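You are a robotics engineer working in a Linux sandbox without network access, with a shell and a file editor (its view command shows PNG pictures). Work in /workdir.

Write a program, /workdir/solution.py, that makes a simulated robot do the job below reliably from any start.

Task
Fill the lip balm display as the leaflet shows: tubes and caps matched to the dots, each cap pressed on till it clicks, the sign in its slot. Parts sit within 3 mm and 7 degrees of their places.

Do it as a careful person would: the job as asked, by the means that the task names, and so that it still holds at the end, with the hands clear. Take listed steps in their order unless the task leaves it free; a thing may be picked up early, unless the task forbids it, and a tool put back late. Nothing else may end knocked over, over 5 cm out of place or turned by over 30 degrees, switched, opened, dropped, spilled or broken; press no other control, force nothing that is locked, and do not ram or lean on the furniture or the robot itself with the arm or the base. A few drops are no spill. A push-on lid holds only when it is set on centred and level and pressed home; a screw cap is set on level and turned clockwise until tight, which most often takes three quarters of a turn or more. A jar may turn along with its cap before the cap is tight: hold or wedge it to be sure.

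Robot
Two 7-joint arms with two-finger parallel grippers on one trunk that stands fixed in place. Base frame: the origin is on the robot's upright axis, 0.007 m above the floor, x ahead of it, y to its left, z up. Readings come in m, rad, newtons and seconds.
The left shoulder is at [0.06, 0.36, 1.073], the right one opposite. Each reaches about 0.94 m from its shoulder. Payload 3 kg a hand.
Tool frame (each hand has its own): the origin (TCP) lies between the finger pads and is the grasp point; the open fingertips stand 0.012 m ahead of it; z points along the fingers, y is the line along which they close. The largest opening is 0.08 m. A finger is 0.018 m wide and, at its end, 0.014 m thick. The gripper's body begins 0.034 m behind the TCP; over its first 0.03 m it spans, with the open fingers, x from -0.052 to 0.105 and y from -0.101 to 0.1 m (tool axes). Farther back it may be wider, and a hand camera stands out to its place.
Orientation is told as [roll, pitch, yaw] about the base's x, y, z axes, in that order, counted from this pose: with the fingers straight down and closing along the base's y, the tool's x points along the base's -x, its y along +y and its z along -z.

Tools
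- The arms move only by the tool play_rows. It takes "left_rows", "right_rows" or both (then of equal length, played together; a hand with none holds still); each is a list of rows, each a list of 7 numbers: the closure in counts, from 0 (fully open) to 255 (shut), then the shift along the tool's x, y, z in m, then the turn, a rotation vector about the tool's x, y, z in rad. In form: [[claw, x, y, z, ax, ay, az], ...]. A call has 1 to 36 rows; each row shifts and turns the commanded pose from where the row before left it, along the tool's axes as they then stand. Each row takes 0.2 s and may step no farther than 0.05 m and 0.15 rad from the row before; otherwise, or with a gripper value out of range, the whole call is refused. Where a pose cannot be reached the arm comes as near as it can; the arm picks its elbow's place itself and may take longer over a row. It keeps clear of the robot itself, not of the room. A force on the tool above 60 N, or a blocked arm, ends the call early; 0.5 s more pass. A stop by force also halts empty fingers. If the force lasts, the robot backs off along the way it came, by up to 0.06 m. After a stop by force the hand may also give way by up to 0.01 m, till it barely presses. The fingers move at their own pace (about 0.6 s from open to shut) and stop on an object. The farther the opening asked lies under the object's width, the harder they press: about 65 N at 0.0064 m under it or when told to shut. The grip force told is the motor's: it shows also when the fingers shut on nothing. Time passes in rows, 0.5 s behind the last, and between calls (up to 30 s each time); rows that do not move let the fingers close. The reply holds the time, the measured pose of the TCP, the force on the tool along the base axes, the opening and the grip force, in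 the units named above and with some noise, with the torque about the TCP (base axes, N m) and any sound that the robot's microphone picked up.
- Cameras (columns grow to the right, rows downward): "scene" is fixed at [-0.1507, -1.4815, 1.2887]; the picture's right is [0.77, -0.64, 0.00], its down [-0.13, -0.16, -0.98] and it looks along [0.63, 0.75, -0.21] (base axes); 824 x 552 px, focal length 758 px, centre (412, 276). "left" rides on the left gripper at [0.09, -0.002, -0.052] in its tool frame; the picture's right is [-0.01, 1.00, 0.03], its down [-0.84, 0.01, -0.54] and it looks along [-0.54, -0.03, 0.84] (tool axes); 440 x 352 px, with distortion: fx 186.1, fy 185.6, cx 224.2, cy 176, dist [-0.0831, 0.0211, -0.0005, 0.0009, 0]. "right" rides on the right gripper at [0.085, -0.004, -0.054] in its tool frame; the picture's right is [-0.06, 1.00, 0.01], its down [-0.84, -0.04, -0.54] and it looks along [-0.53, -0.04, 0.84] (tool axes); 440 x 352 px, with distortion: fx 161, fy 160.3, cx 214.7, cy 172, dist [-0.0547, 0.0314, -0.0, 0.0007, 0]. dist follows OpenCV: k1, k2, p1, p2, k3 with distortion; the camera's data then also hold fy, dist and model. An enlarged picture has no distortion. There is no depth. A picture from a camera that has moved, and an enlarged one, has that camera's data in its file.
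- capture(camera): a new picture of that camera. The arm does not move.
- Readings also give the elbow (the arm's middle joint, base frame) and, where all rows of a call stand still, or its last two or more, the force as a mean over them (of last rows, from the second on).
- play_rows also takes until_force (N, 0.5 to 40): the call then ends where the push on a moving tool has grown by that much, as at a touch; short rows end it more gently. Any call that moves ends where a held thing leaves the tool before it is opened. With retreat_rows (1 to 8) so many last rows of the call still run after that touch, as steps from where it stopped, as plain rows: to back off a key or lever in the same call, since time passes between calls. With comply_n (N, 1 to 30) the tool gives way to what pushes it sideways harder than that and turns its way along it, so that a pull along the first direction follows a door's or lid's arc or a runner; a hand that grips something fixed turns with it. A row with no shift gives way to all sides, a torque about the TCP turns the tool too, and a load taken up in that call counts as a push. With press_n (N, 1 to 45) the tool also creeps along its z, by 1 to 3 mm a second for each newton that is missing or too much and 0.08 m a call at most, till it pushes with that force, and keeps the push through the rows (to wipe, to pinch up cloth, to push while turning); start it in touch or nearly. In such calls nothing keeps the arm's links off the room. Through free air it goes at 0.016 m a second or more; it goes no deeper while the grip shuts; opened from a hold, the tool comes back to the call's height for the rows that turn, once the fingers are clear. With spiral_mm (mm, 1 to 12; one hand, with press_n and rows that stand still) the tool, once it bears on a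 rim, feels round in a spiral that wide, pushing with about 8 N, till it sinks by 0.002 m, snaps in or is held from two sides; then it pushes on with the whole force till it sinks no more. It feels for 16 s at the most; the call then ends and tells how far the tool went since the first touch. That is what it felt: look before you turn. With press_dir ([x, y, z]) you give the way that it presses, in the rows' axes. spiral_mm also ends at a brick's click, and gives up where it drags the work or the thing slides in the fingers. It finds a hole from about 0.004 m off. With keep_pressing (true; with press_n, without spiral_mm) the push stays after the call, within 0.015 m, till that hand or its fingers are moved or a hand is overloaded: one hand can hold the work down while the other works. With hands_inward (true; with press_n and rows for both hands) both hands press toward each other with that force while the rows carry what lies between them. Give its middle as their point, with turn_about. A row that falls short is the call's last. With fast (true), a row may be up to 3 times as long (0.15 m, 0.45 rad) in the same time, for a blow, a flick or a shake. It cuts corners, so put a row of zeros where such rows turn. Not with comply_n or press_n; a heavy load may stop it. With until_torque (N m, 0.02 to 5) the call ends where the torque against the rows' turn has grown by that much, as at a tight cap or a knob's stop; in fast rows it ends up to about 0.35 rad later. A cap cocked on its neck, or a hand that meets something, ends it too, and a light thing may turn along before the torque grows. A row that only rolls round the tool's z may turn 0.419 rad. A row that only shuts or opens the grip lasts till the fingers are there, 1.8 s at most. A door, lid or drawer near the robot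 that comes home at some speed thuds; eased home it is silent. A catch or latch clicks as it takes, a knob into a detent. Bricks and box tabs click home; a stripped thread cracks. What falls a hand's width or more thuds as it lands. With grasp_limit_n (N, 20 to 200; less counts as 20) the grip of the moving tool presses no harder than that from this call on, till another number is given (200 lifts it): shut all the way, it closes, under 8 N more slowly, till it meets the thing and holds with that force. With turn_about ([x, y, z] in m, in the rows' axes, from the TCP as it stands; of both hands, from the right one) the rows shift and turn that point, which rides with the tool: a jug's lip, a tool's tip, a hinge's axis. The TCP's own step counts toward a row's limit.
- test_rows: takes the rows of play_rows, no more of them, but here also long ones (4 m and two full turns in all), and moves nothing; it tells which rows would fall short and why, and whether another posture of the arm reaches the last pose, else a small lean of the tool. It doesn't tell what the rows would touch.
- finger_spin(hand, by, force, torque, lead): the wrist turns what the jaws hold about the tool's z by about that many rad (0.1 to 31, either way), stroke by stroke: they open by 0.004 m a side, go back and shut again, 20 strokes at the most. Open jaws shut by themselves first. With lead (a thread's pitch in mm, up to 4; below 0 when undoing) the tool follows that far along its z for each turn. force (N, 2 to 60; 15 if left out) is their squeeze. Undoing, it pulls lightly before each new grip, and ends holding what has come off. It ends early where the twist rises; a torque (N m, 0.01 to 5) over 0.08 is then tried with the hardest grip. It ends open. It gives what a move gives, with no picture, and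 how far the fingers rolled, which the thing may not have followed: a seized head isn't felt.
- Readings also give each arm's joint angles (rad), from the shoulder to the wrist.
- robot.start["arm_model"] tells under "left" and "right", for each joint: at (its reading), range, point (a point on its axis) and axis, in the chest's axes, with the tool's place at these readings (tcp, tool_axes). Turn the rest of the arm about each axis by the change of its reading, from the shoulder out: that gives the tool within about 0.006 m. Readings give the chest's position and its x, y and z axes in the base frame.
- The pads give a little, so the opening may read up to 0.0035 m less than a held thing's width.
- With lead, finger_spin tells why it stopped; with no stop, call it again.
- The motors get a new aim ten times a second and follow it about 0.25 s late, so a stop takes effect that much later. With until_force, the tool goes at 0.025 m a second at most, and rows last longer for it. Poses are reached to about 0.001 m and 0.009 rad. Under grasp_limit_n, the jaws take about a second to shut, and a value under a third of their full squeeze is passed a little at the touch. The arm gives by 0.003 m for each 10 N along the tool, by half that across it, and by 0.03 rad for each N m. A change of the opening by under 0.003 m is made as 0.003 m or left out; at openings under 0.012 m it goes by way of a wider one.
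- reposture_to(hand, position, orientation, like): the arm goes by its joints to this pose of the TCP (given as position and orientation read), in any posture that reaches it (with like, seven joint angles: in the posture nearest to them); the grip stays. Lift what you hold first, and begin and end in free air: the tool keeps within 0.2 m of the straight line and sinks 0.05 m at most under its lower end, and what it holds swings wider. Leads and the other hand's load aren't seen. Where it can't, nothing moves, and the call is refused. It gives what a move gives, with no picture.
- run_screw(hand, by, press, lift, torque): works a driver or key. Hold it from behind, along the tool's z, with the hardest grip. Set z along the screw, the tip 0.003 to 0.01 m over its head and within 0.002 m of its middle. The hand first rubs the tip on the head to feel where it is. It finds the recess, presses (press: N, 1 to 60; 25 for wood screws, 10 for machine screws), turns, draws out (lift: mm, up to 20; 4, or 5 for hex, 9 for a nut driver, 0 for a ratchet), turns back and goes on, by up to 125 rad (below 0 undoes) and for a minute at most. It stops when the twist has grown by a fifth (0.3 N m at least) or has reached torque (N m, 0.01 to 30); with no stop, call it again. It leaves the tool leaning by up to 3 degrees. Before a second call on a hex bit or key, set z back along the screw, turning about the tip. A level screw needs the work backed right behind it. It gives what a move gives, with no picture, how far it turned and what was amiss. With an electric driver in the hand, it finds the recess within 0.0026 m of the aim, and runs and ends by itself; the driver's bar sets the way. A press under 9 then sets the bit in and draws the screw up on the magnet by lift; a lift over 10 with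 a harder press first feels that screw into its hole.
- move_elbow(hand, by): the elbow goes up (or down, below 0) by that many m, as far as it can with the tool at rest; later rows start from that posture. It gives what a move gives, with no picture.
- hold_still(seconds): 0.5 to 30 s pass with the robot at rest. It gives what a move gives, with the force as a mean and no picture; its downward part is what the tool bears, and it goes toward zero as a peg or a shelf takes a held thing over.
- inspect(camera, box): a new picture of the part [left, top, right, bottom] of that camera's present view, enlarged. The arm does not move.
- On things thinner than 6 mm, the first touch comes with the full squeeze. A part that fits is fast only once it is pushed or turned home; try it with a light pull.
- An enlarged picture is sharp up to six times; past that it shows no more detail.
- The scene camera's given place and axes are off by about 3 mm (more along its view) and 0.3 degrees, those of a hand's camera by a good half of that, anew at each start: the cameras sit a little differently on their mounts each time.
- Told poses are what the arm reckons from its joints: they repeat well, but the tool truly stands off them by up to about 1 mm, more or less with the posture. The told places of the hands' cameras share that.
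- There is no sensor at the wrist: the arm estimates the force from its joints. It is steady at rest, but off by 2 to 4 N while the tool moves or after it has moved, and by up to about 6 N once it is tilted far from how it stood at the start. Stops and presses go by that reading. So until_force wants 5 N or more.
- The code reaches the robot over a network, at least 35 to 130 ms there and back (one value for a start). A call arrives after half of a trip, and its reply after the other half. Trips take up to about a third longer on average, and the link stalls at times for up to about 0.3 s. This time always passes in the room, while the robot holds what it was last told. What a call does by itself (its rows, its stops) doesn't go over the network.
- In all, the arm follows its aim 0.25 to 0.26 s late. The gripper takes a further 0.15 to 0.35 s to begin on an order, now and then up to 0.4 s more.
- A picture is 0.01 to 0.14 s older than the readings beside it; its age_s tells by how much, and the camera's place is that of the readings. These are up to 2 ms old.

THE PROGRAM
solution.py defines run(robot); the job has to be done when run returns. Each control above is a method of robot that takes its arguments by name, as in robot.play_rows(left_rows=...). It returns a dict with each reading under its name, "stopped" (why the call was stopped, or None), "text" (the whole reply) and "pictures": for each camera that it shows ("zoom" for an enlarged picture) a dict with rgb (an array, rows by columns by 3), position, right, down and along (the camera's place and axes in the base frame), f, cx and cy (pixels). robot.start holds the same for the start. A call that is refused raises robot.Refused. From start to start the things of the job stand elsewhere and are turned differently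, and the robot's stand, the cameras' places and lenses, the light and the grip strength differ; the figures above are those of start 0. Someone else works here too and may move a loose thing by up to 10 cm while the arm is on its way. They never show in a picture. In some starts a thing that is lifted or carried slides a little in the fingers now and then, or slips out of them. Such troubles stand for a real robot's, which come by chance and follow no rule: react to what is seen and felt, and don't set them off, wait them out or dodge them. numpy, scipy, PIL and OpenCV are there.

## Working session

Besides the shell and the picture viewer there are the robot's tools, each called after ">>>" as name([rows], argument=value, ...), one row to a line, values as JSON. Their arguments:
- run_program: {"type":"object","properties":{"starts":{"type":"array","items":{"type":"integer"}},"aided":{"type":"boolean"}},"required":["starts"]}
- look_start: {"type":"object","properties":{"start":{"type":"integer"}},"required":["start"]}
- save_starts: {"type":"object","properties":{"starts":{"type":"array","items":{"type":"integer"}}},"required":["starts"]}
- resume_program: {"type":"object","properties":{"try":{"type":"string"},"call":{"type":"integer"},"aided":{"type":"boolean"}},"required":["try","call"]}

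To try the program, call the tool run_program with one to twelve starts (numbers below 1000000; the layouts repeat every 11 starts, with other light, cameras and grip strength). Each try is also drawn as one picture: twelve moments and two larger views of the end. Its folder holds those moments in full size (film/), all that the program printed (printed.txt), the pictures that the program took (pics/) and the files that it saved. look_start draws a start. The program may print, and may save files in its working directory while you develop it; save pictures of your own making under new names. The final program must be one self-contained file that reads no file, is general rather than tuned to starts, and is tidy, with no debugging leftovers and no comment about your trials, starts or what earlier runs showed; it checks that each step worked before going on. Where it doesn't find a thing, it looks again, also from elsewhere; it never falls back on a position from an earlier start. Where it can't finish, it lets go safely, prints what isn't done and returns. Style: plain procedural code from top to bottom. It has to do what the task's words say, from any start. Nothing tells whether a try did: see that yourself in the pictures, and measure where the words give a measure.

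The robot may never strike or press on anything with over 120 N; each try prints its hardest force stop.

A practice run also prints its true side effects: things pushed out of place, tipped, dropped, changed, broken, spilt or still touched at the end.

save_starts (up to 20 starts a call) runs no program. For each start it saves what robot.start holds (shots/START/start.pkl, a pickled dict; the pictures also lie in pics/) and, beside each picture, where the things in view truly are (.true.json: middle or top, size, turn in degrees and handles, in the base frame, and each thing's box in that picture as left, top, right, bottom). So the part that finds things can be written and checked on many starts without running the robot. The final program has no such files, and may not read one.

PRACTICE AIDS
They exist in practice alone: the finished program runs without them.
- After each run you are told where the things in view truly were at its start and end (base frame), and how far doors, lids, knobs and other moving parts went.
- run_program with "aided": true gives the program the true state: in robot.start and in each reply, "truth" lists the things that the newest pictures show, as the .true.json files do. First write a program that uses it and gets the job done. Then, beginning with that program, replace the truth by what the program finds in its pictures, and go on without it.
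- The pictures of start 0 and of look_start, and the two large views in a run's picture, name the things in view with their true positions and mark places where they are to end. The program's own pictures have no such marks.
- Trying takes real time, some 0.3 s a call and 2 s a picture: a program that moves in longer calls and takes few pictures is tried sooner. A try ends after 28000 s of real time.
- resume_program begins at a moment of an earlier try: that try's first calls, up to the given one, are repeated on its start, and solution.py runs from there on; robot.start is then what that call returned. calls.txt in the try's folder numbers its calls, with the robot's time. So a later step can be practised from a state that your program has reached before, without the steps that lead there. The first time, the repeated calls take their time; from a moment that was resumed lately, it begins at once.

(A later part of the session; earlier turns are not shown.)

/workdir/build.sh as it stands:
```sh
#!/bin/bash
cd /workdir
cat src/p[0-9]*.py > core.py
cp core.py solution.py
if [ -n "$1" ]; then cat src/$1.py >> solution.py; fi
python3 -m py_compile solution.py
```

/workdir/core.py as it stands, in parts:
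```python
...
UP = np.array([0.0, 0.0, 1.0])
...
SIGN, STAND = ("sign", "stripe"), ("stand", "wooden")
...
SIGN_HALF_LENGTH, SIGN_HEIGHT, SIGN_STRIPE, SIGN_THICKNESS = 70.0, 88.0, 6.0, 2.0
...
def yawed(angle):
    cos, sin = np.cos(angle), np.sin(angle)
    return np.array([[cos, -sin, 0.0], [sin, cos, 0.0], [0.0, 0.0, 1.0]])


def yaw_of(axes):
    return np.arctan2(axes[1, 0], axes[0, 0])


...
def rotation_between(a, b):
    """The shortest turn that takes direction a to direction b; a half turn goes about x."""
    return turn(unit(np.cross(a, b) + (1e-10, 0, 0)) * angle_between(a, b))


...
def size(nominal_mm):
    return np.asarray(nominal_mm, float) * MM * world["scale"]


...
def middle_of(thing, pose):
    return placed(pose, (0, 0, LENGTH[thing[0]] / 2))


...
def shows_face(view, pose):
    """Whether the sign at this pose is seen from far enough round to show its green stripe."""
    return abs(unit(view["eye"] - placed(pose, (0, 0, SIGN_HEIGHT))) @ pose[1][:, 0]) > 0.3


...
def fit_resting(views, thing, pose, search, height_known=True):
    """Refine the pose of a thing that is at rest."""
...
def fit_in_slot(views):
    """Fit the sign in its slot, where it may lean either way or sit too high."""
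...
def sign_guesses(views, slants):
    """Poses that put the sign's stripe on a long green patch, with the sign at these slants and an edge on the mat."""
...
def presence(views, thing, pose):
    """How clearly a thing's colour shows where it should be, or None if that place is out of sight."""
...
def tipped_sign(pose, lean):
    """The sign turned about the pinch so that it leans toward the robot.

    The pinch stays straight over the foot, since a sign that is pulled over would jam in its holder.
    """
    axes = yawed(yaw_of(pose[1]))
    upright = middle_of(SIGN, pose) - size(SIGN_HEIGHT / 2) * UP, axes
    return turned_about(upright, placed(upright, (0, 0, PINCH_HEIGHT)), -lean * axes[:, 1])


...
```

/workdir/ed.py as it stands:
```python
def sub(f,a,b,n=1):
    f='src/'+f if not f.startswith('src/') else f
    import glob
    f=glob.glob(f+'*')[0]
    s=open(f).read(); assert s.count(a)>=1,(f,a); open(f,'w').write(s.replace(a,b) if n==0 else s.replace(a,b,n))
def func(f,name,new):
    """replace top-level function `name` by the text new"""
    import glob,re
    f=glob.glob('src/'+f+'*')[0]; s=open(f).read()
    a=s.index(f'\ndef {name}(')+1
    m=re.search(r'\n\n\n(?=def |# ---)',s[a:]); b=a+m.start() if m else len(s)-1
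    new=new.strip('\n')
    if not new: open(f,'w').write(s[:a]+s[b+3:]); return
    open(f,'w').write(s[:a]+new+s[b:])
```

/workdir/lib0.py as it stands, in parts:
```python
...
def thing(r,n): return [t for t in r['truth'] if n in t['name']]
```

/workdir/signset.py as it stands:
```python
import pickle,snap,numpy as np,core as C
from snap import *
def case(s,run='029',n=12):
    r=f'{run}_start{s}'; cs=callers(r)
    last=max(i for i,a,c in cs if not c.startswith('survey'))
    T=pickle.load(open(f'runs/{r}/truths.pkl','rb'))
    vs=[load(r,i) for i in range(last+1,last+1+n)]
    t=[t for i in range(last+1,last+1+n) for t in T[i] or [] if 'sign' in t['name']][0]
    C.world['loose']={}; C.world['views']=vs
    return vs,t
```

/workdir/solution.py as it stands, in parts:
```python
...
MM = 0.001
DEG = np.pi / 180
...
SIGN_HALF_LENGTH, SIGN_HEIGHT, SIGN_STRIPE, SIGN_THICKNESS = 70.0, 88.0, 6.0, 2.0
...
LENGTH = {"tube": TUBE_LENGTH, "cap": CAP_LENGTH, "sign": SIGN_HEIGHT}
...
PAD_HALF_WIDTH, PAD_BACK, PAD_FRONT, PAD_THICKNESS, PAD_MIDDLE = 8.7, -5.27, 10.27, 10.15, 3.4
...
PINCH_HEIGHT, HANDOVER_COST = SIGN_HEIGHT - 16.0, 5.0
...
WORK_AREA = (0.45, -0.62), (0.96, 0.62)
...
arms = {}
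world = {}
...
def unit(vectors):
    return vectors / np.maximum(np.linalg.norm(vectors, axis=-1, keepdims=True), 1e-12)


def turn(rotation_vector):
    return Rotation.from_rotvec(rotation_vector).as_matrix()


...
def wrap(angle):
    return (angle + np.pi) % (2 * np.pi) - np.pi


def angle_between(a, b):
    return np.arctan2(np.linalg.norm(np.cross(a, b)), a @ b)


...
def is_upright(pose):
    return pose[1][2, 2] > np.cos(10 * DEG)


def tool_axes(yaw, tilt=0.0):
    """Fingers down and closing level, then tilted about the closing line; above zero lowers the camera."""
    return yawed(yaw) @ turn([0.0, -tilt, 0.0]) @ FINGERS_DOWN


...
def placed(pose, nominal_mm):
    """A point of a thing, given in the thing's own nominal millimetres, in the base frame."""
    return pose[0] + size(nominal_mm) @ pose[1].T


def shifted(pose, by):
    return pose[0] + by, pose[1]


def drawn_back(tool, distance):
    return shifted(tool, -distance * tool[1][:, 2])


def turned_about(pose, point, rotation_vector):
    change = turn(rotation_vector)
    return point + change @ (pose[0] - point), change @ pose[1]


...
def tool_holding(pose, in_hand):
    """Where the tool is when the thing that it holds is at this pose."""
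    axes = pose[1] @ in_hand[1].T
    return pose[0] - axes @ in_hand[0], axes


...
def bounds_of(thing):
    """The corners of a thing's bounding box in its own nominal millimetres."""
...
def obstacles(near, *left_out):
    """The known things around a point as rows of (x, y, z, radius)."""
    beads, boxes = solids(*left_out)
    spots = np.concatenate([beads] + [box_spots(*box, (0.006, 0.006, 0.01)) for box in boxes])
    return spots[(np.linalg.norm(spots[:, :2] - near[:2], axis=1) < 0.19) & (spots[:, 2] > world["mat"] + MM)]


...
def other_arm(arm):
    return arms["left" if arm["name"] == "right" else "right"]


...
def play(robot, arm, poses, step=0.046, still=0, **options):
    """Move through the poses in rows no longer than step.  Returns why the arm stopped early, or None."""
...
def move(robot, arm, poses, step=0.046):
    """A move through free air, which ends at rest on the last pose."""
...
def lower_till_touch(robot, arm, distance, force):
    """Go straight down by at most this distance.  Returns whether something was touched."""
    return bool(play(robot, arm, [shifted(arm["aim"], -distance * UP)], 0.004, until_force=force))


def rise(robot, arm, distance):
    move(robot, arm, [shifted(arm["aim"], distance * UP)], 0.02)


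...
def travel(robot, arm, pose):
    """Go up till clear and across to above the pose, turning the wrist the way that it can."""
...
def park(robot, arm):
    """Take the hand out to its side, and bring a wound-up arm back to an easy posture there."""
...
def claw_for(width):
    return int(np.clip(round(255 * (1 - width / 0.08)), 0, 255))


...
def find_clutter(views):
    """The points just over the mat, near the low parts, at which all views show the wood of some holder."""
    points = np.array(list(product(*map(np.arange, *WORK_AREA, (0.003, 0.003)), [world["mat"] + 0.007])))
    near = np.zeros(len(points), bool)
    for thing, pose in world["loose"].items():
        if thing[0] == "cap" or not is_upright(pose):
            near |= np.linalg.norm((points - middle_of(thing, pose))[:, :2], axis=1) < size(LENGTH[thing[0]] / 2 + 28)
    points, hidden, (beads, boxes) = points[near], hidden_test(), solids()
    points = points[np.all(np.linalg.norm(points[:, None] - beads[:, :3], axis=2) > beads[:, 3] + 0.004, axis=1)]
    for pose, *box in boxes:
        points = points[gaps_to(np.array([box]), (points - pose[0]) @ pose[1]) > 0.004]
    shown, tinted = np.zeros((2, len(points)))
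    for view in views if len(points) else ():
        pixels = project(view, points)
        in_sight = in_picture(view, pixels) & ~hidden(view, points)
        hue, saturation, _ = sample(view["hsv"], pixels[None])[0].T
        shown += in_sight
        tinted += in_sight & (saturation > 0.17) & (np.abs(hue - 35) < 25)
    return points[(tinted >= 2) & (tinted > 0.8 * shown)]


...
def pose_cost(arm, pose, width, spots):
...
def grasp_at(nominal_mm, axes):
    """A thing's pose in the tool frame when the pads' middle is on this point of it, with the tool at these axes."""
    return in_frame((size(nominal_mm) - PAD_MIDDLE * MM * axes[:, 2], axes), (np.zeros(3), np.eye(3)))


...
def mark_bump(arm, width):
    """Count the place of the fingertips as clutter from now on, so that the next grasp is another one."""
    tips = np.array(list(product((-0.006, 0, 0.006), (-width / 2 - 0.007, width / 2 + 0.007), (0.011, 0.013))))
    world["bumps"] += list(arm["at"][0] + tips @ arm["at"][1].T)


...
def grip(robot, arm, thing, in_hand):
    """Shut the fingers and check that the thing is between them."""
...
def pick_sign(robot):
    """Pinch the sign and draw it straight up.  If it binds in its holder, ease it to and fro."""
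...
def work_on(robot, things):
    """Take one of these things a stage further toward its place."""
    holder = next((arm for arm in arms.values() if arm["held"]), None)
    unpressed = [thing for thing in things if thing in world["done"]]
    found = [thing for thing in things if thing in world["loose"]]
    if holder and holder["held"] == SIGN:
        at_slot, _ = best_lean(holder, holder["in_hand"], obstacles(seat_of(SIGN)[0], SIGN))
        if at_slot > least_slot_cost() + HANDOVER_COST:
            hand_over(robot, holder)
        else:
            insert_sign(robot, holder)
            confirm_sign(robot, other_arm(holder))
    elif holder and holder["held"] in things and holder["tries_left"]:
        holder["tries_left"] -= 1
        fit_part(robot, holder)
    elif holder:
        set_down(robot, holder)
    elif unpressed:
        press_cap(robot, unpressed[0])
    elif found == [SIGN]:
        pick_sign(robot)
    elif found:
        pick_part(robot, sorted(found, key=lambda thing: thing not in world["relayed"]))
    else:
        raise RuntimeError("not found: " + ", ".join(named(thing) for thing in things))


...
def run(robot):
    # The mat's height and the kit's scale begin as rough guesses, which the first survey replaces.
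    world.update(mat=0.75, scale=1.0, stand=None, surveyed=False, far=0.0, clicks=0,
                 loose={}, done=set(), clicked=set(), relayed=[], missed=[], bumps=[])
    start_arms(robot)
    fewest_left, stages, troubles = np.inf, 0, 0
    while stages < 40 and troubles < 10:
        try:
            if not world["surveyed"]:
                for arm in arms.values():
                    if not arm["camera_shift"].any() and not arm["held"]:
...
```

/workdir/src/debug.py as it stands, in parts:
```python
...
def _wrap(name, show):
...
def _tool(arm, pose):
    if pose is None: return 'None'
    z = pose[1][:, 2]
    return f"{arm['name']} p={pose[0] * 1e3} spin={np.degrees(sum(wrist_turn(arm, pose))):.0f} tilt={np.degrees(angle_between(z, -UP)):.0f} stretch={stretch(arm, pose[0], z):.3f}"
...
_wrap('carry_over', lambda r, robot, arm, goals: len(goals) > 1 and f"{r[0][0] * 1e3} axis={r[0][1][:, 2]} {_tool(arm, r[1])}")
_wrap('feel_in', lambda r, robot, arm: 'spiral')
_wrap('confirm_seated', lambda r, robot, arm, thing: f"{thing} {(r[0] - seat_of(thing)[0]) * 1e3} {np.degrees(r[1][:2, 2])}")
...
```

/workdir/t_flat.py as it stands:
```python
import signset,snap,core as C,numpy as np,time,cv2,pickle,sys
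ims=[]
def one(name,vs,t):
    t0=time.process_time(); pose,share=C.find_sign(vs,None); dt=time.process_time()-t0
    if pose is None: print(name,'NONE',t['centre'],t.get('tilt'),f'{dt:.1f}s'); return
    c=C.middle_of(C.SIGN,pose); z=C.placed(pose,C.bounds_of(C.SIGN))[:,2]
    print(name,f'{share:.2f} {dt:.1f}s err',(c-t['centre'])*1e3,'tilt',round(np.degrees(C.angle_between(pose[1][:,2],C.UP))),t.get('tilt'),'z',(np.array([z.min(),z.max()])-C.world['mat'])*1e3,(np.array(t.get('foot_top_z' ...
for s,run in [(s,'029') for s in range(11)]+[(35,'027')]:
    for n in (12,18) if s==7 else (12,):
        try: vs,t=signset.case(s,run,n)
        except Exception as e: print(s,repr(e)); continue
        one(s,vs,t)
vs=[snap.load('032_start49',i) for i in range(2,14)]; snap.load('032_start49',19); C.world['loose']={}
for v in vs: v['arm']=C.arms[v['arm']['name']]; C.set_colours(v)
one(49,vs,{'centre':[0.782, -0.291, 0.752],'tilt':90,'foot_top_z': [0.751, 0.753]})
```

View /workdir/v/a.png

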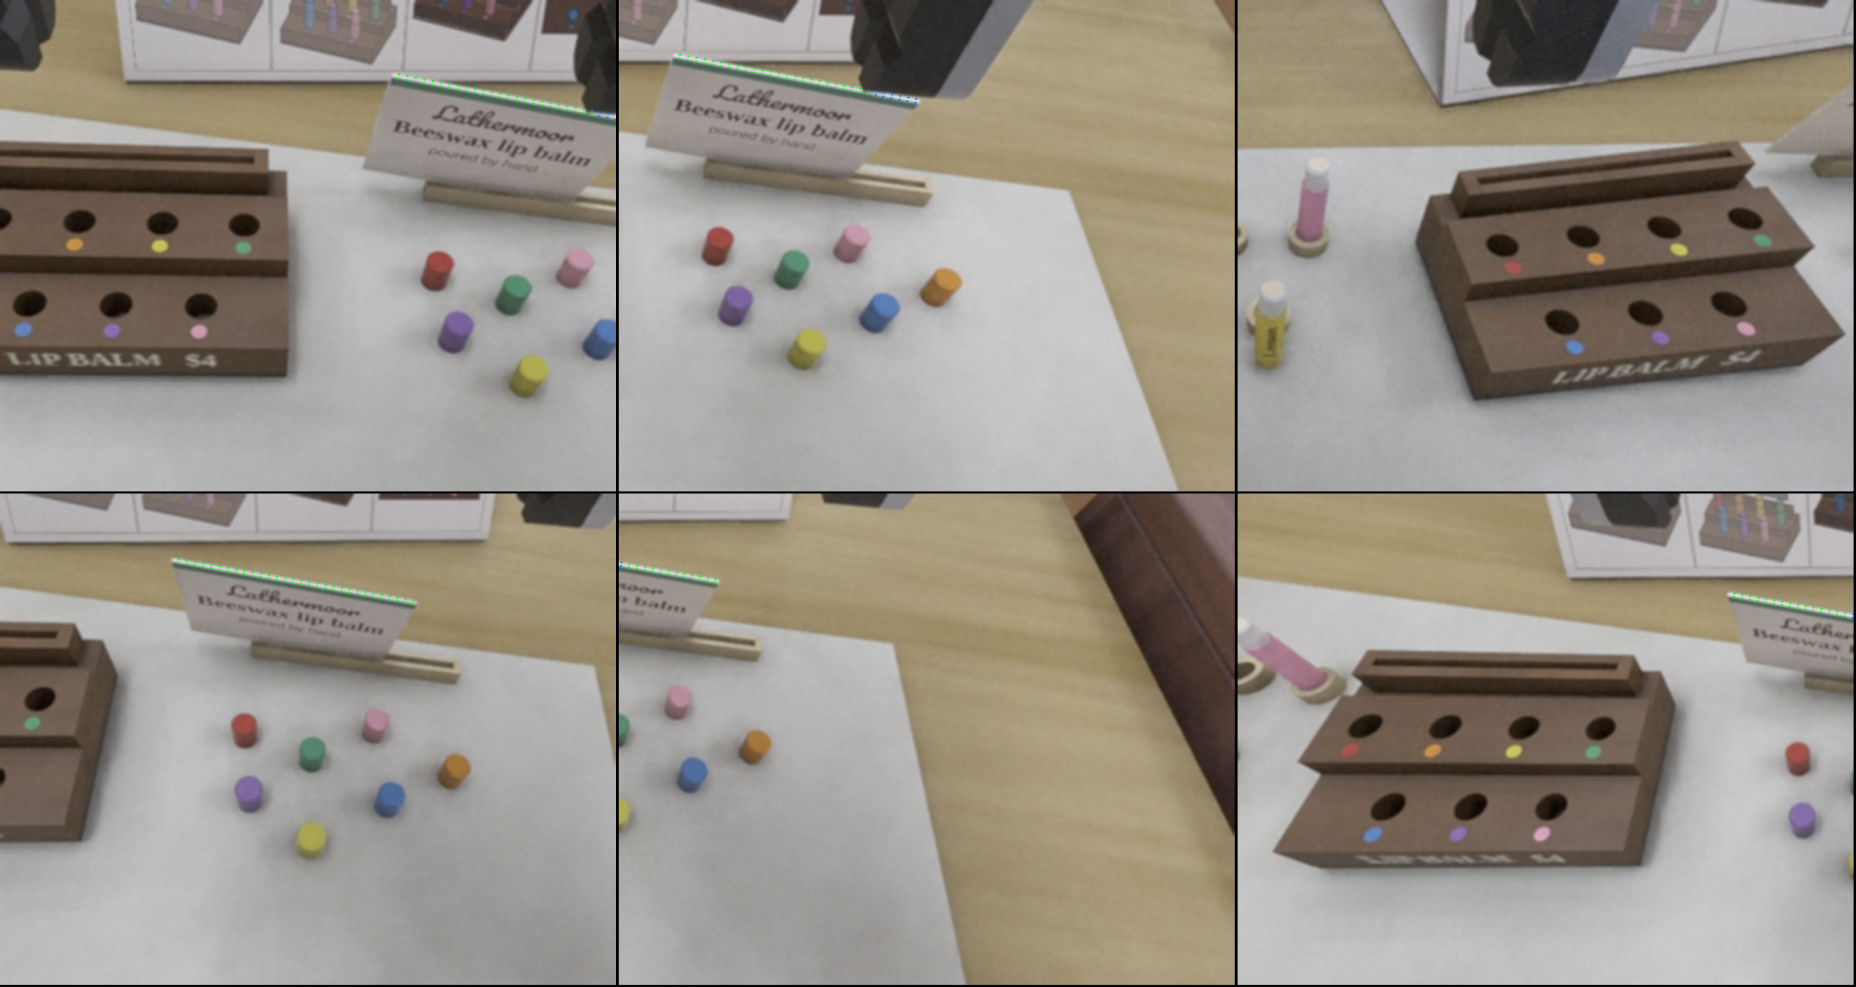

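```bash
cd /workdir && python3 - <<'E'
from ed import *
func('p5','find_sign','''
def fit_face(views, pose, search, height_known):
    """Fit the sign in those views that show its face."""
    return fit_resting([view for view in views if shows_face(view, pose)], SIGN, pose, search, height_known)


def find_sign(views, last_seen):
    """Find the sign by its long green stripe: in its slot, standing on the mat, or else fallen over."""
    found = [fit_in_slot(views)] + [fit_face(views, guess, 0.005, True) for guess in sign_guesses(views, [0])]
    if max(share for _, share in found) < 0.6:
        guesses = sign_guesses(views, np.outer((-1, 1), (5, 20, 35, 50, 65, 76, 84, 90, 98)).ravel())
        guesses.sort(key=lambda guess: -(presence(views, SIGN, guess) or 0))
        for guess in guesses[:16] + [last_seen] * bool(last_seen):
            pose, share = fit_face(views, fit_face(views, guess, 0.012, False)[0], 0.005, False)
            if presence(views, SIGN, pose):
                found.append((pose, share))
    return max((each for each in found if each[1] > 0.45), key=lambda each: each[1], default=(None, 0.0))
''')
sub('p6','''    axes = yawed(yaw_of(pose[1]))
    upright = middle_of(SIGN, pose) - size(SIGN_HEIGHT / 2) * UP, axes
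''','''    axes = rotation_between(pose[1][:, 0], pose[1][:, 0] * (1, 1, 0)) @ pose[1]
    upright = middle_of(SIGN, pose) - size(SIGN_HEIGHT / 2) * axes[:, 2], axes
''')
E
./build.sh; python3 t_flat.py
```

```text
0 0.88 3.3s err [-1.66  0.66  1.24] tilt 108 108 z [-0.11 30.24] [-1.18 29.82]
1 0.82 4.1s err [ 0.26 -1.45  0.22] tilt 85 85 z [10.61 20.43] [ 9.3 21.3]
2 0.83 2.9s err [-1.54  0.15  0.1 ] tilt 16 15 z [  6.24 101.5 ] [  5.77 101.77]
3 0.91 4.3s err [-2.09 -0.11  2.45] tilt 112 112 z [ 1.37 33.67] [-0.93 31.07]
4 0.83 3.5s err [0.84 0.03 0.59] tilt 104 104 z [ 0.4  22.32] [-0.23 21.77]
5 0.85 5.4s err [-1.88 -0.55  0.84] tilt 74 74 z [ 0.12 37.7 ] [ 0.07 36.07]
6 0.83 5.6s err [-0.04 -0.2   0.1 ] tilt 85 85 z [12.1 22. ] [11.96 21.96]
7 NONE [0.635, -0.128, 0.743] 90 0.1s
7 0.84 5.5s err [-0.89  0.5   2.63] tilt 90 90 z [0.38 5.17] [-0.85  1.15]
8 0.87 3.5s err [-1.75  0.46  0.31] tilt 90 90 z [-0.26  2.23] [-0.32  1.68]
9 0.83 3.2s err [-2.19 -0.86  1.27] tilt 66 66 z [-6.85 46.4 ] [-9.5 46.5]
10 0.91 4.7s err [-0.79 -0.6  -0.43] tilt 69 70 z [-1.26 32.5 ] [ 0.05 32.05]
35 1.00 5.2s err [-0.    0.83 -0.75] tilt 107 106 z [-1.39 26.81] [-0.54 26.46]
49 0.97 4.7s err [-0.68 -2.17  0.  ] tilt 90 90 z [0.94 3.17] [1.05 3.05]
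```

```bash
cd /workdir && cat > src/p8_tfallen.py <<'E'


# ---------------------------------------------------------------- a sign that has fallen over
# It is too thin to take off the mat.  So it is pushed, stripe first, along a lane that runs slantwise to the
# table's front edge, till one corner sticks out and the right hand can pinch it by its faces.

def lane():
    """The middle and the axes of the sign as it lies at the lane's start, beside the stand."""
    return world["stand"][0] + (-0.07, -0.23, MM), yawed(-30 * DEG) @ turn([0, -90 * DEG, 0])


def off_lane(pose):
    """By what angle and distance the lying sign misses the lane."""
    _, aside, along = (middle_of(SIGN, pose) - lane()[0]) @ lane()[1]
    return abs(wrap(np.arctan2(*(lane()[1].T @ pose[1])[1:, 2]))), np.hypot(aside, min(along, 0.1 * along))


def pushes(pose):
    """The ways to shift the lying sign as (own cost, its poses on the way, the fingertips' path).

    It is pushed by an edge, off the middle for turning it.  If it lies on something it is dragged by its face.
    """
    middle, shares = middle_of(SIGN, pose), np.linspace(0, 1, 5)
    drag = np.outer(shares, 0.08 * unit((lane()[0] - middle) * (1, 1, 0)))
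    options = [(0.1, [shifted(pose, each) for each in drag], middle + drag)]
    if placed(pose, bounds_of(SIGN))[:, 2].max() > world["mat"] + 0.007:
        return options
    halves = size((0, SIGN_HALF_LENGTH, SIGN_HEIGHT / 2))
    for axis, way, off, distance in product((1, 2), (-1, 1), (0, -0.4, 0.4, -0.8, 0.8), (0.02, 0.04, 0.07)):
        inward = way * unit(pose[1][:, axis] * (1, 1, 0))
        lever = off * halves[3 - axis]
        tips = lever * np.cross(inward, UP) - (halves[axis] + 0.013) * inward + (world["mat"] - middle[2]) * UP
        poses, path = [], [middle + tips - 0.013 * inward]
        for gone in shares * distance:
            angle = lever * gone / (halves @ halves)
            shift = gone * yawed(angle / 2) @ inward
            poses.append(shifted(turned_about(pose, middle, angle * UP), shift))
            path.append(middle + shift + yawed(angle) @ tips)
        options.append((0.0, poses, np.array(path)))
    return options


def overlap(pose, spots):
    """How many of the spots the lying sign would run into."""
    local = np.abs((spots - middle_of(SIGN, pose)) * (1, 1, 0) @ pose[1][:, 1:])
    return np.sum(np.all(local < size((SIGN_HALF_LENGTH + 4, SIGN_HEIGHT / 2 + 4)), axis=1))


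def plan_push(pose):
    """The push that brings the sign nearest to its lane: (cost, arm, the tool's path, where the sign ends)."""
    spots = obstacles(middle_of(SIGN, pose), SIGN)
    in_the_way, rated = np.concatenate([spots[:, :3], world["clutter"]]), []
    for own, poses, path in pushes(pose):
        angle, distance = off_lane(poses[-1])
        crowding = max(overlap(each, in_the_way) for each in poses) - overlap(pose, in_the_way)
        rated.append((own + 0.15 * angle + distance + min(0.001 * crowding, 0.15), poses[-1], path))
    best = np.inf, None, None, None
    for own, end, path in sorted(rated, key=lambda each: each[0]):
        for tilt, spin, arm in product((0, 15, -15, -30, -45), range(0, 360, 20), arms.values()):
            cost = own + 0.0002 * abs(tilt)
            if cost < best[0]:
                axes = tool_axes(spin * DEG, tilt * DEG)
                tools = [(point - axes @ (np.sign(tilt) * 0.006, 0, 0.0122), axes) for point in path]
                cost += 0.003 * max(pose_cost(arm, tool, 0.0, spots) for tool in tools)
                best = min(best, (cost, arm, tools, end), key=lambda each: each[0])
    return best


def slide_fingertips(robot, arm, path, width):
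    """Set the fingertips down at the path's start and draw them along it under a light push."""
    park(robot, other_arm(arm))
    arm["claw"] = claw_for(width)
    travel(robot, arm, path[0])
    move(robot, arm, [shifted(path[0], 0.025 * UP)], 0.03)
    if not lower_till_touch(robot, arm, 0.037, 6) or abs(arm["at"][0][2] - path[0][0][2]) > 0.006:
        mark_bump(arm, width)
        raise RuntimeError("the fingertips did not come down where they should")
    path = [shifted(each, (arm["aim"][0][2] - each[0][2]) * UP) for each in path]
    play(robot, arm, path[:1] * 3 + path, 0.008, still=1, press_n=9, press_dir=(-UP @ arm["aim"][1]).tolist())
    arm["aim"] = arm["at"][0], arm["aim"][1]
    rise(robot, arm, 0.03)


def feel_table_edge(robot, arm, y):
    """The x of the table's front edge, found by a light touch with the shut fingers."""
    start = np.array([WORK_AREA[0][0], y, world["mat"] - 0.008]), tool_axes(0)
    park(robot, other_arm(arm))
    arm["claw"] = 255
    travel(robot, arm, start)
    move(robot, arm, [shifted(start, 0.035 * UP)], 0.03)
    if lower_till_touch(robot, arm, 0.035, 6) or not play(robot, arm, [shifted(start, (0.17, 0, 0))], 0.003, until_force=7):
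        raise RuntimeError("the table's edge was not found")
    edge = arm["at"][0][0] + PAD_HALF_WIDTH * MM
    move(robot, arm, [shifted(arm["aim"], (-0.008, 0, 0)), shifted(arm["aim"], (-0.008, 0, 0.04))], 0.02)
    return edge


def pinch_overhang(robot, arm, grasp, in_hand):
    """Come in level from in front of the table and lift the sign by its corner."""
    park(robot, other_arm(arm))
    park(robot, arm)
    arm["claw"], start = claw_for(0.056), drawn_back(grasp, 0.04)
    travel(robot, arm, start)
    if lower_till_touch(robot, arm, arm["aim"][0][2] - start[0][2], 12) or play(robot, arm, [grasp], 0.004, until_force=8):
        raise RuntimeError("the hand met something at the table's edge")
    grip(robot, arm, SIGN, in_hand)
    del world["loose"][SIGN]
    park(robot, arm)


def recover_sign(robot):
    """Take the fallen sign one stage on: toward its lane, along it to the table's edge, or into the hand."""
    pose, arm = world["loose"][SIGN], arms["right"]
    middle, (_, axes), (angle, distance) = middle_of(SIGN, pose), lane(), off_lane(pose)
    world["surveyed"] = False
    if angle > 15 * DEG or distance > 0.04:
        _, arm, path, end = plan_push(pose)
        if arm is None:
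            raise RuntimeError("the fallen sign is out of reach")
        slide_fingertips(robot, arm, path, 0.0)
        world["loose"][SIGN] = end
        return
    forward, in_hand = axes[:, 2], grasp_at((0, 22 - SIGN_HALF_LENGTH, PINCH_HEIGHT), tool_axes(90 * DEG))
    in_lane = np.r_[middle[:2], world["mat"] + 2 * MM] - size(SIGN_HEIGHT / 2) * forward, axes
    grasp = tool_holding(in_lane, in_hand)
    if world["table_edge"] is None:
        world["table_edge"] = feel_table_edge(robot, arm, (grasp[0] + (0.52 - grasp[0][0]) * forward / forward[0])[1])
    to_go = (world["table_edge"] - 0.02 - grasp[0][0]) / forward[0]
    if to_go < 0.005:
        pinch_overhang(robot, arm, shifted(grasp, max(to_go, 0) * forward), in_hand)
    else:
        tips = in_lane[0] + 0.0102 * UP, tool_axes(-30 * DEG)
        slide_fingertips(robot, arm, [shifted(tips, each * forward) for each in (-0.032, to_go - 0.008)], 0.06)
        world["loose"][SIGN] = shifted(in_lane, to_go * forward)
E
python3 - <<'E'
from ed import *
sub('p9','''    elif found == [SIGN]:
        pick_sign(robot)
''','''    elif found == [SIGN] and angle_between(world["loose"][SIGN][1][:, 2], UP) < 25 * DEG:
        pick_sign(robot)
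    elif found == [SIGN]:
        recover_sign(robot)
''')
sub('p9','stand=None, surveyed=False','stand=None, table_edge=None, surveyed=False')
sub('p5','''            near |= np.linalg.norm((points - middle_of(thing, pose))[:, :2], axis=1) < size(LENGTH[thing[0]] / 2 + 28)
''','''            around = size(LENGTH[thing[0]] / 2 + (120 if thing == SIGN else 28))
            near |= np.linalg.norm((points - middle_of(thing, pose))[:, :2], axis=1) < around
''')
sub('debug',"_wrap('feel_in'","""def _sg(p): return f"{middle_of(SIGN, p) * 1e3} head={np.degrees(np.arctan2(p[1][1, 2], p[1][0, 2])):.0f} slant={np.degrees(angle_between(p[1][:, 2], UP)):.0f} off={off_lane(p)[0] / DEG:.0f},{off_lane(p)[1] * 1e3:.0f}"
_wrap('plan_push', lambda r, pose: f"{_sg(pose)} cost={r[0]:.3f} {_tool(r[1], r[2][0])} -> {r[2][-1][0] * 1e3} expect {_sg(r[3])}")
_wrap('find_sign', lambda r, views, last: r[0] and not is_upright(r[0]) and f"{r[1]:.2f} {_sg(r[0])}")
_wrap('feel_table_edge', lambda r, robot, arm, y: f"{r:.4f} y={y:.3f}")
_wrap('pinch_overhang', lambda r, robot, arm, grasp, in_hand: f"{grasp[0] * 1e3} w={arm['width']}")
_wrap('feel_in'""")
E
./build.sh debug && cat src/fresh.txt >> solution.py
```

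```text
(no output)
```

>>> resume_program(try="030_start49", call=425, aided=true)

```text
start 49: the program ran to its end; ended at 1551 s after 485 calls; force stops 0; side effects: none; picture: runs/035_start49/film.png
truly, at the start (base frame, m): lip balm display stand middle [0.806, 0.038, 0.778], turned -108.0 degrees; open lip balm tube middle [0.803, 0.223, 0.781], turned 99.0 degrees; open lip balm tube middle [0.753, 0.185, 0.781], turned -32.0 degrees; open lip balm tube middle [0.806, 0.336, 0.781], turned 117.0 degrees; open lip balm tube middle [0.824, 0.18, 0.781], turned 97.0 degrees; open lip balm tube middle [0.745, 0.255, 0.781], turned 178.0 degrees; open lip balm tube middle [0.826, 0.277, 0.781], turned -143.0 degrees; open lip balm tube middle [0.766, 0.303, 0.781], turned -157.0 degrees; header sign middle [0.865, -0.219, 0.792], turned 90.0 degrees; lip balm cap middle [0.793, -0.163, 0.76], turned -117.0 degrees; lip balm cap middle [0.821, -0.142, 0.76], turned 30.0 degrees; lip balm cap middle [0.801, -0.25, 0.76], turned -165.0 degrees; lip balm cap middle [0.746, -0.151, 0.76], turned -77.0 degrees; lip balm cap middle [0.727, -0.203, 0.76], turned -132.0 degrees; lip balm cap middle [0.82, -0.297, 0.76], turned 11.0 degrees; lip balm cap middle [0.756, -0.264, 0.76], turned -61.0 degrees
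truly, at the end (base frame, m): lip balm display stand middle [0.81, 0.038, 0.778], turned -108.0 degrees; open lip balm tube middle [0.838, 0.094, 0.806], turned 99.0 degrees; open lip balm tube middle [0.825, 0.055, 0.806], turned -121.0 degrees; open lip balm tube middle [0.813, 0.016, 0.806], turned 107.0 degrees; open lip balm tube middle [0.8, -0.023, 0.806], turned 47.0 degrees; open lip balm tube middle [0.792, 0.087, 0.792], turned -142.0 degrees; open lip balm tube middle [0.78, 0.048, 0.792], turned -84.0 degrees; open lip balm tube middle [0.767, 0.009, 0.792], turned -97.0 degrees; header sign middle [0.782, -0.291, 0.752], turned 133.0 degrees; lip balm cap middle [0.838, 0.094, 0.832], turned 63.0 degrees; lip balm cap middle [0.825, 0.055, 0.832], turned 123.0 degrees; lip balm cap middle [0.813, 0.016, 0.832], turned -146.0 degrees; lip balm cap middle [0.8, -0.023, 0.832], turned -168.0 degrees; lip balm cap middle [0.792, 0.087, 0.818], turned -171.0 degrees; lip balm cap middle [0.78, 0.048, 0.818], turned -37.0 degrees; lip balm cap middle [0.767, 0.009, 0.818], turned -90.0 degrees
[742] Trouble: not found: sign
[819] Trouble: not found: sign
[899] Trouble: not found: sign
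[976] Trouble: not found: sign
[1054] Trouble: not found: sign
[1133] Trouble: not found: sign
[1211] Trouble: not found: sign
[1290] Trouble: not found: sign
[1370] Trouble: not found: sign
[1451] Trouble: not found: sign
[1531] Trouble: not found: sign
[1551] Not done: sign
```

```bash
cd /workdir && ls && ls runs | tail -20 && wc -l src/*.py
```

```text
__pycache__
b1.py
body.py
build.sh
core.py
dropset.py
e1.py
e2.py
ed.py
geo.py
lg.sh
lib0.py
mkresume.py
mv.sh
off.py
pics
reach.py
runs
sheet.py
shots
signset.py
snap.py
solution.py
src
src_bak3
src_bak4
src_bak5
src_bak6
src_bak7
src_bak8
start0
summ.py
t_a.py
t_cal.py
t_cap.py
t_col.py
t_dims.py
t_drop.py
t_find.py
t_flat.py
t_hand.py
t_hue.py
t_pad.py
t_pick.py
t_pink.py
t_plan.py
t_plan2.py
t_plan3.py
t_plan4.py
t_show.py
t_signplan.py
t_stand.py
t_survey.py
t_tmp.py
t_tmp2.py
t_wide.py
tl.py
v
030_start51
030_start52
030_start53
030_start54
030_start55
030_start56
030_start57
031_start48
031_start49
031_start50
031_start55
032_start49
033_start49
034_start0
034_start1
034_start11
034_start2
034_start4
034_start9
035_start49
   147 src/debug.py
   183 src/p1_head.py
   103 src/p2_world.py
   173 src/p3_motion.py
   337 src/p4_vision.py
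   431 src/p5_find.py
   264 src/p6_plan.py
   332 src/p7_parts.py
   188 src/p8_sign.py
   134 src/p8_tfallen.py
    86 src/p9_job.py
  2378 total
```

```bash
cd /workdir && cat runs/035_start49/log.txt | head -60; cat runs/035_start49/printed.txt | head -30; ls runs/035_start49
```

```text
[0] ['arm_model', 'chest axes', 'chest position', 'clock', 'left_elbow', 'left_ft_force', 'left_ft_torque', 'left_gripper_force', 'left_joint angles', 'left_mean force', 'left_orientation', 'left_position', 'left_width', 'pictures', "right joints allow a turn about the tool's z of", 'right_elbow', 'right_ft_force', 'right_ft_torque', 'right_gripper_force', 'right_joint angles', 'right_mean force', 'right_orientation', 'right_position', 'right_width', 'stopped', 'text', 'truth']
[680] calibrate_camera #0 left [ 2.25 -1.88 -2.79]
[684] calibrate_camera #1 right [-1.84  0.97 -0.22]
[742] find_clutter #31 0
[742] survey #31 mat=0.7505 k=0.9353 stand=[809.05  37.28 750.48] -17.9 loose=0 lying=[] errors=[]
[742] Trouble: not found: sign
[819] find_clutter #61 0
[819] survey #61 mat=0.7505 k=0.9353 stand=[809.05  37.28 750.48] -17.9 loose=0 lying=[] errors=[]
[819] Trouble: not found: sign
[899] find_clutter #91 0
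[899] survey #91 mat=0.7505 k=0.9353 stand=[809.05  37.28 750.48] -17.9 loose=0 lying=[] errors=[]
[899] Trouble: not found: sign
[976] find_clutter #121 0
[976] survey #121 mat=0.7505 k=0.9353 stand=[809.05  37.28 750.48] -17.9 loose=0 lying=[] errors=[]
[976] Trouble: not found: sign
[1054] find_clutter #151 0
[1054] survey #151 mat=0.7505 k=0.9353 stand=[809.05  37.28 750.48] -17.9 loose=0 lying=[] errors=[]
[1054] Trouble: not found: sign
[1133] find_clutter #181 0
[1133] survey #181 mat=0.7505 k=0.9353 stand=[809.05  37.28 750.48] -17.9 loose=0 lying=[] errors=[]
[1133] Trouble: not found: sign
[1211] find_clutter #211 0
[1211] survey #211 mat=0.7505 k=0.9353 stand=[809.05  37.28 750.48] -17.9 loose=0 lying=[] errors=[]
[1211] Trouble: not found: sign
[1290] find_clutter #241 0
[1290] survey #241 mat=0.7505 k=0.9353 stand=[809.05  37.28 750.48] -17.9 loose=0 lying=[] errors=[]
[1290] Trouble: not found: sign
[1370] find_clutter #271 0
[1370] survey #271 mat=0.7505 k=0.9353 stand=[809.05  37.28 750.48] -17.9 loose=0 lying=[] errors=[]
[1370] Trouble: not found: sign
[1451] find_clutter #301 0
[1451] survey #301 mat=0.7505 k=0.9353 stand=[809.05  37.28 750.48] -17.9 loose=0 lying=[] errors=[]
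[1451] Trouble: not found: sign
[1531] find_clutter #331 0
[1531] survey #331 mat=0.7505 k=0.9353 stand=[809.05  37.28 750.48] -17.9 loose=0 lying=[] errors=[]
[1531] Trouble: not found: sign
[1551] Not done: sign
[1551] real 984 cpu 473 pictures 332
[742] Trouble: not found: sign
[819] Trouble: not found: sign
[899] Trouble: not found: sign
[976] Trouble: not found: sign
[1054] Trouble: not found: sign
[1133] Trouble: not found: sign
[1211] Trouble: not found: sign
[1290] Trouble: not found: sign
[1370] Trouble: not found: sign
[1451] Trouble: not found: sign
[1531] Trouble: not found: sign
[1551] Not done: sign
calls.txt
film
film.png
log.txt
moves.txt
pics
printed.txt
snaps.pkl
solution.py
truths.pkl
```

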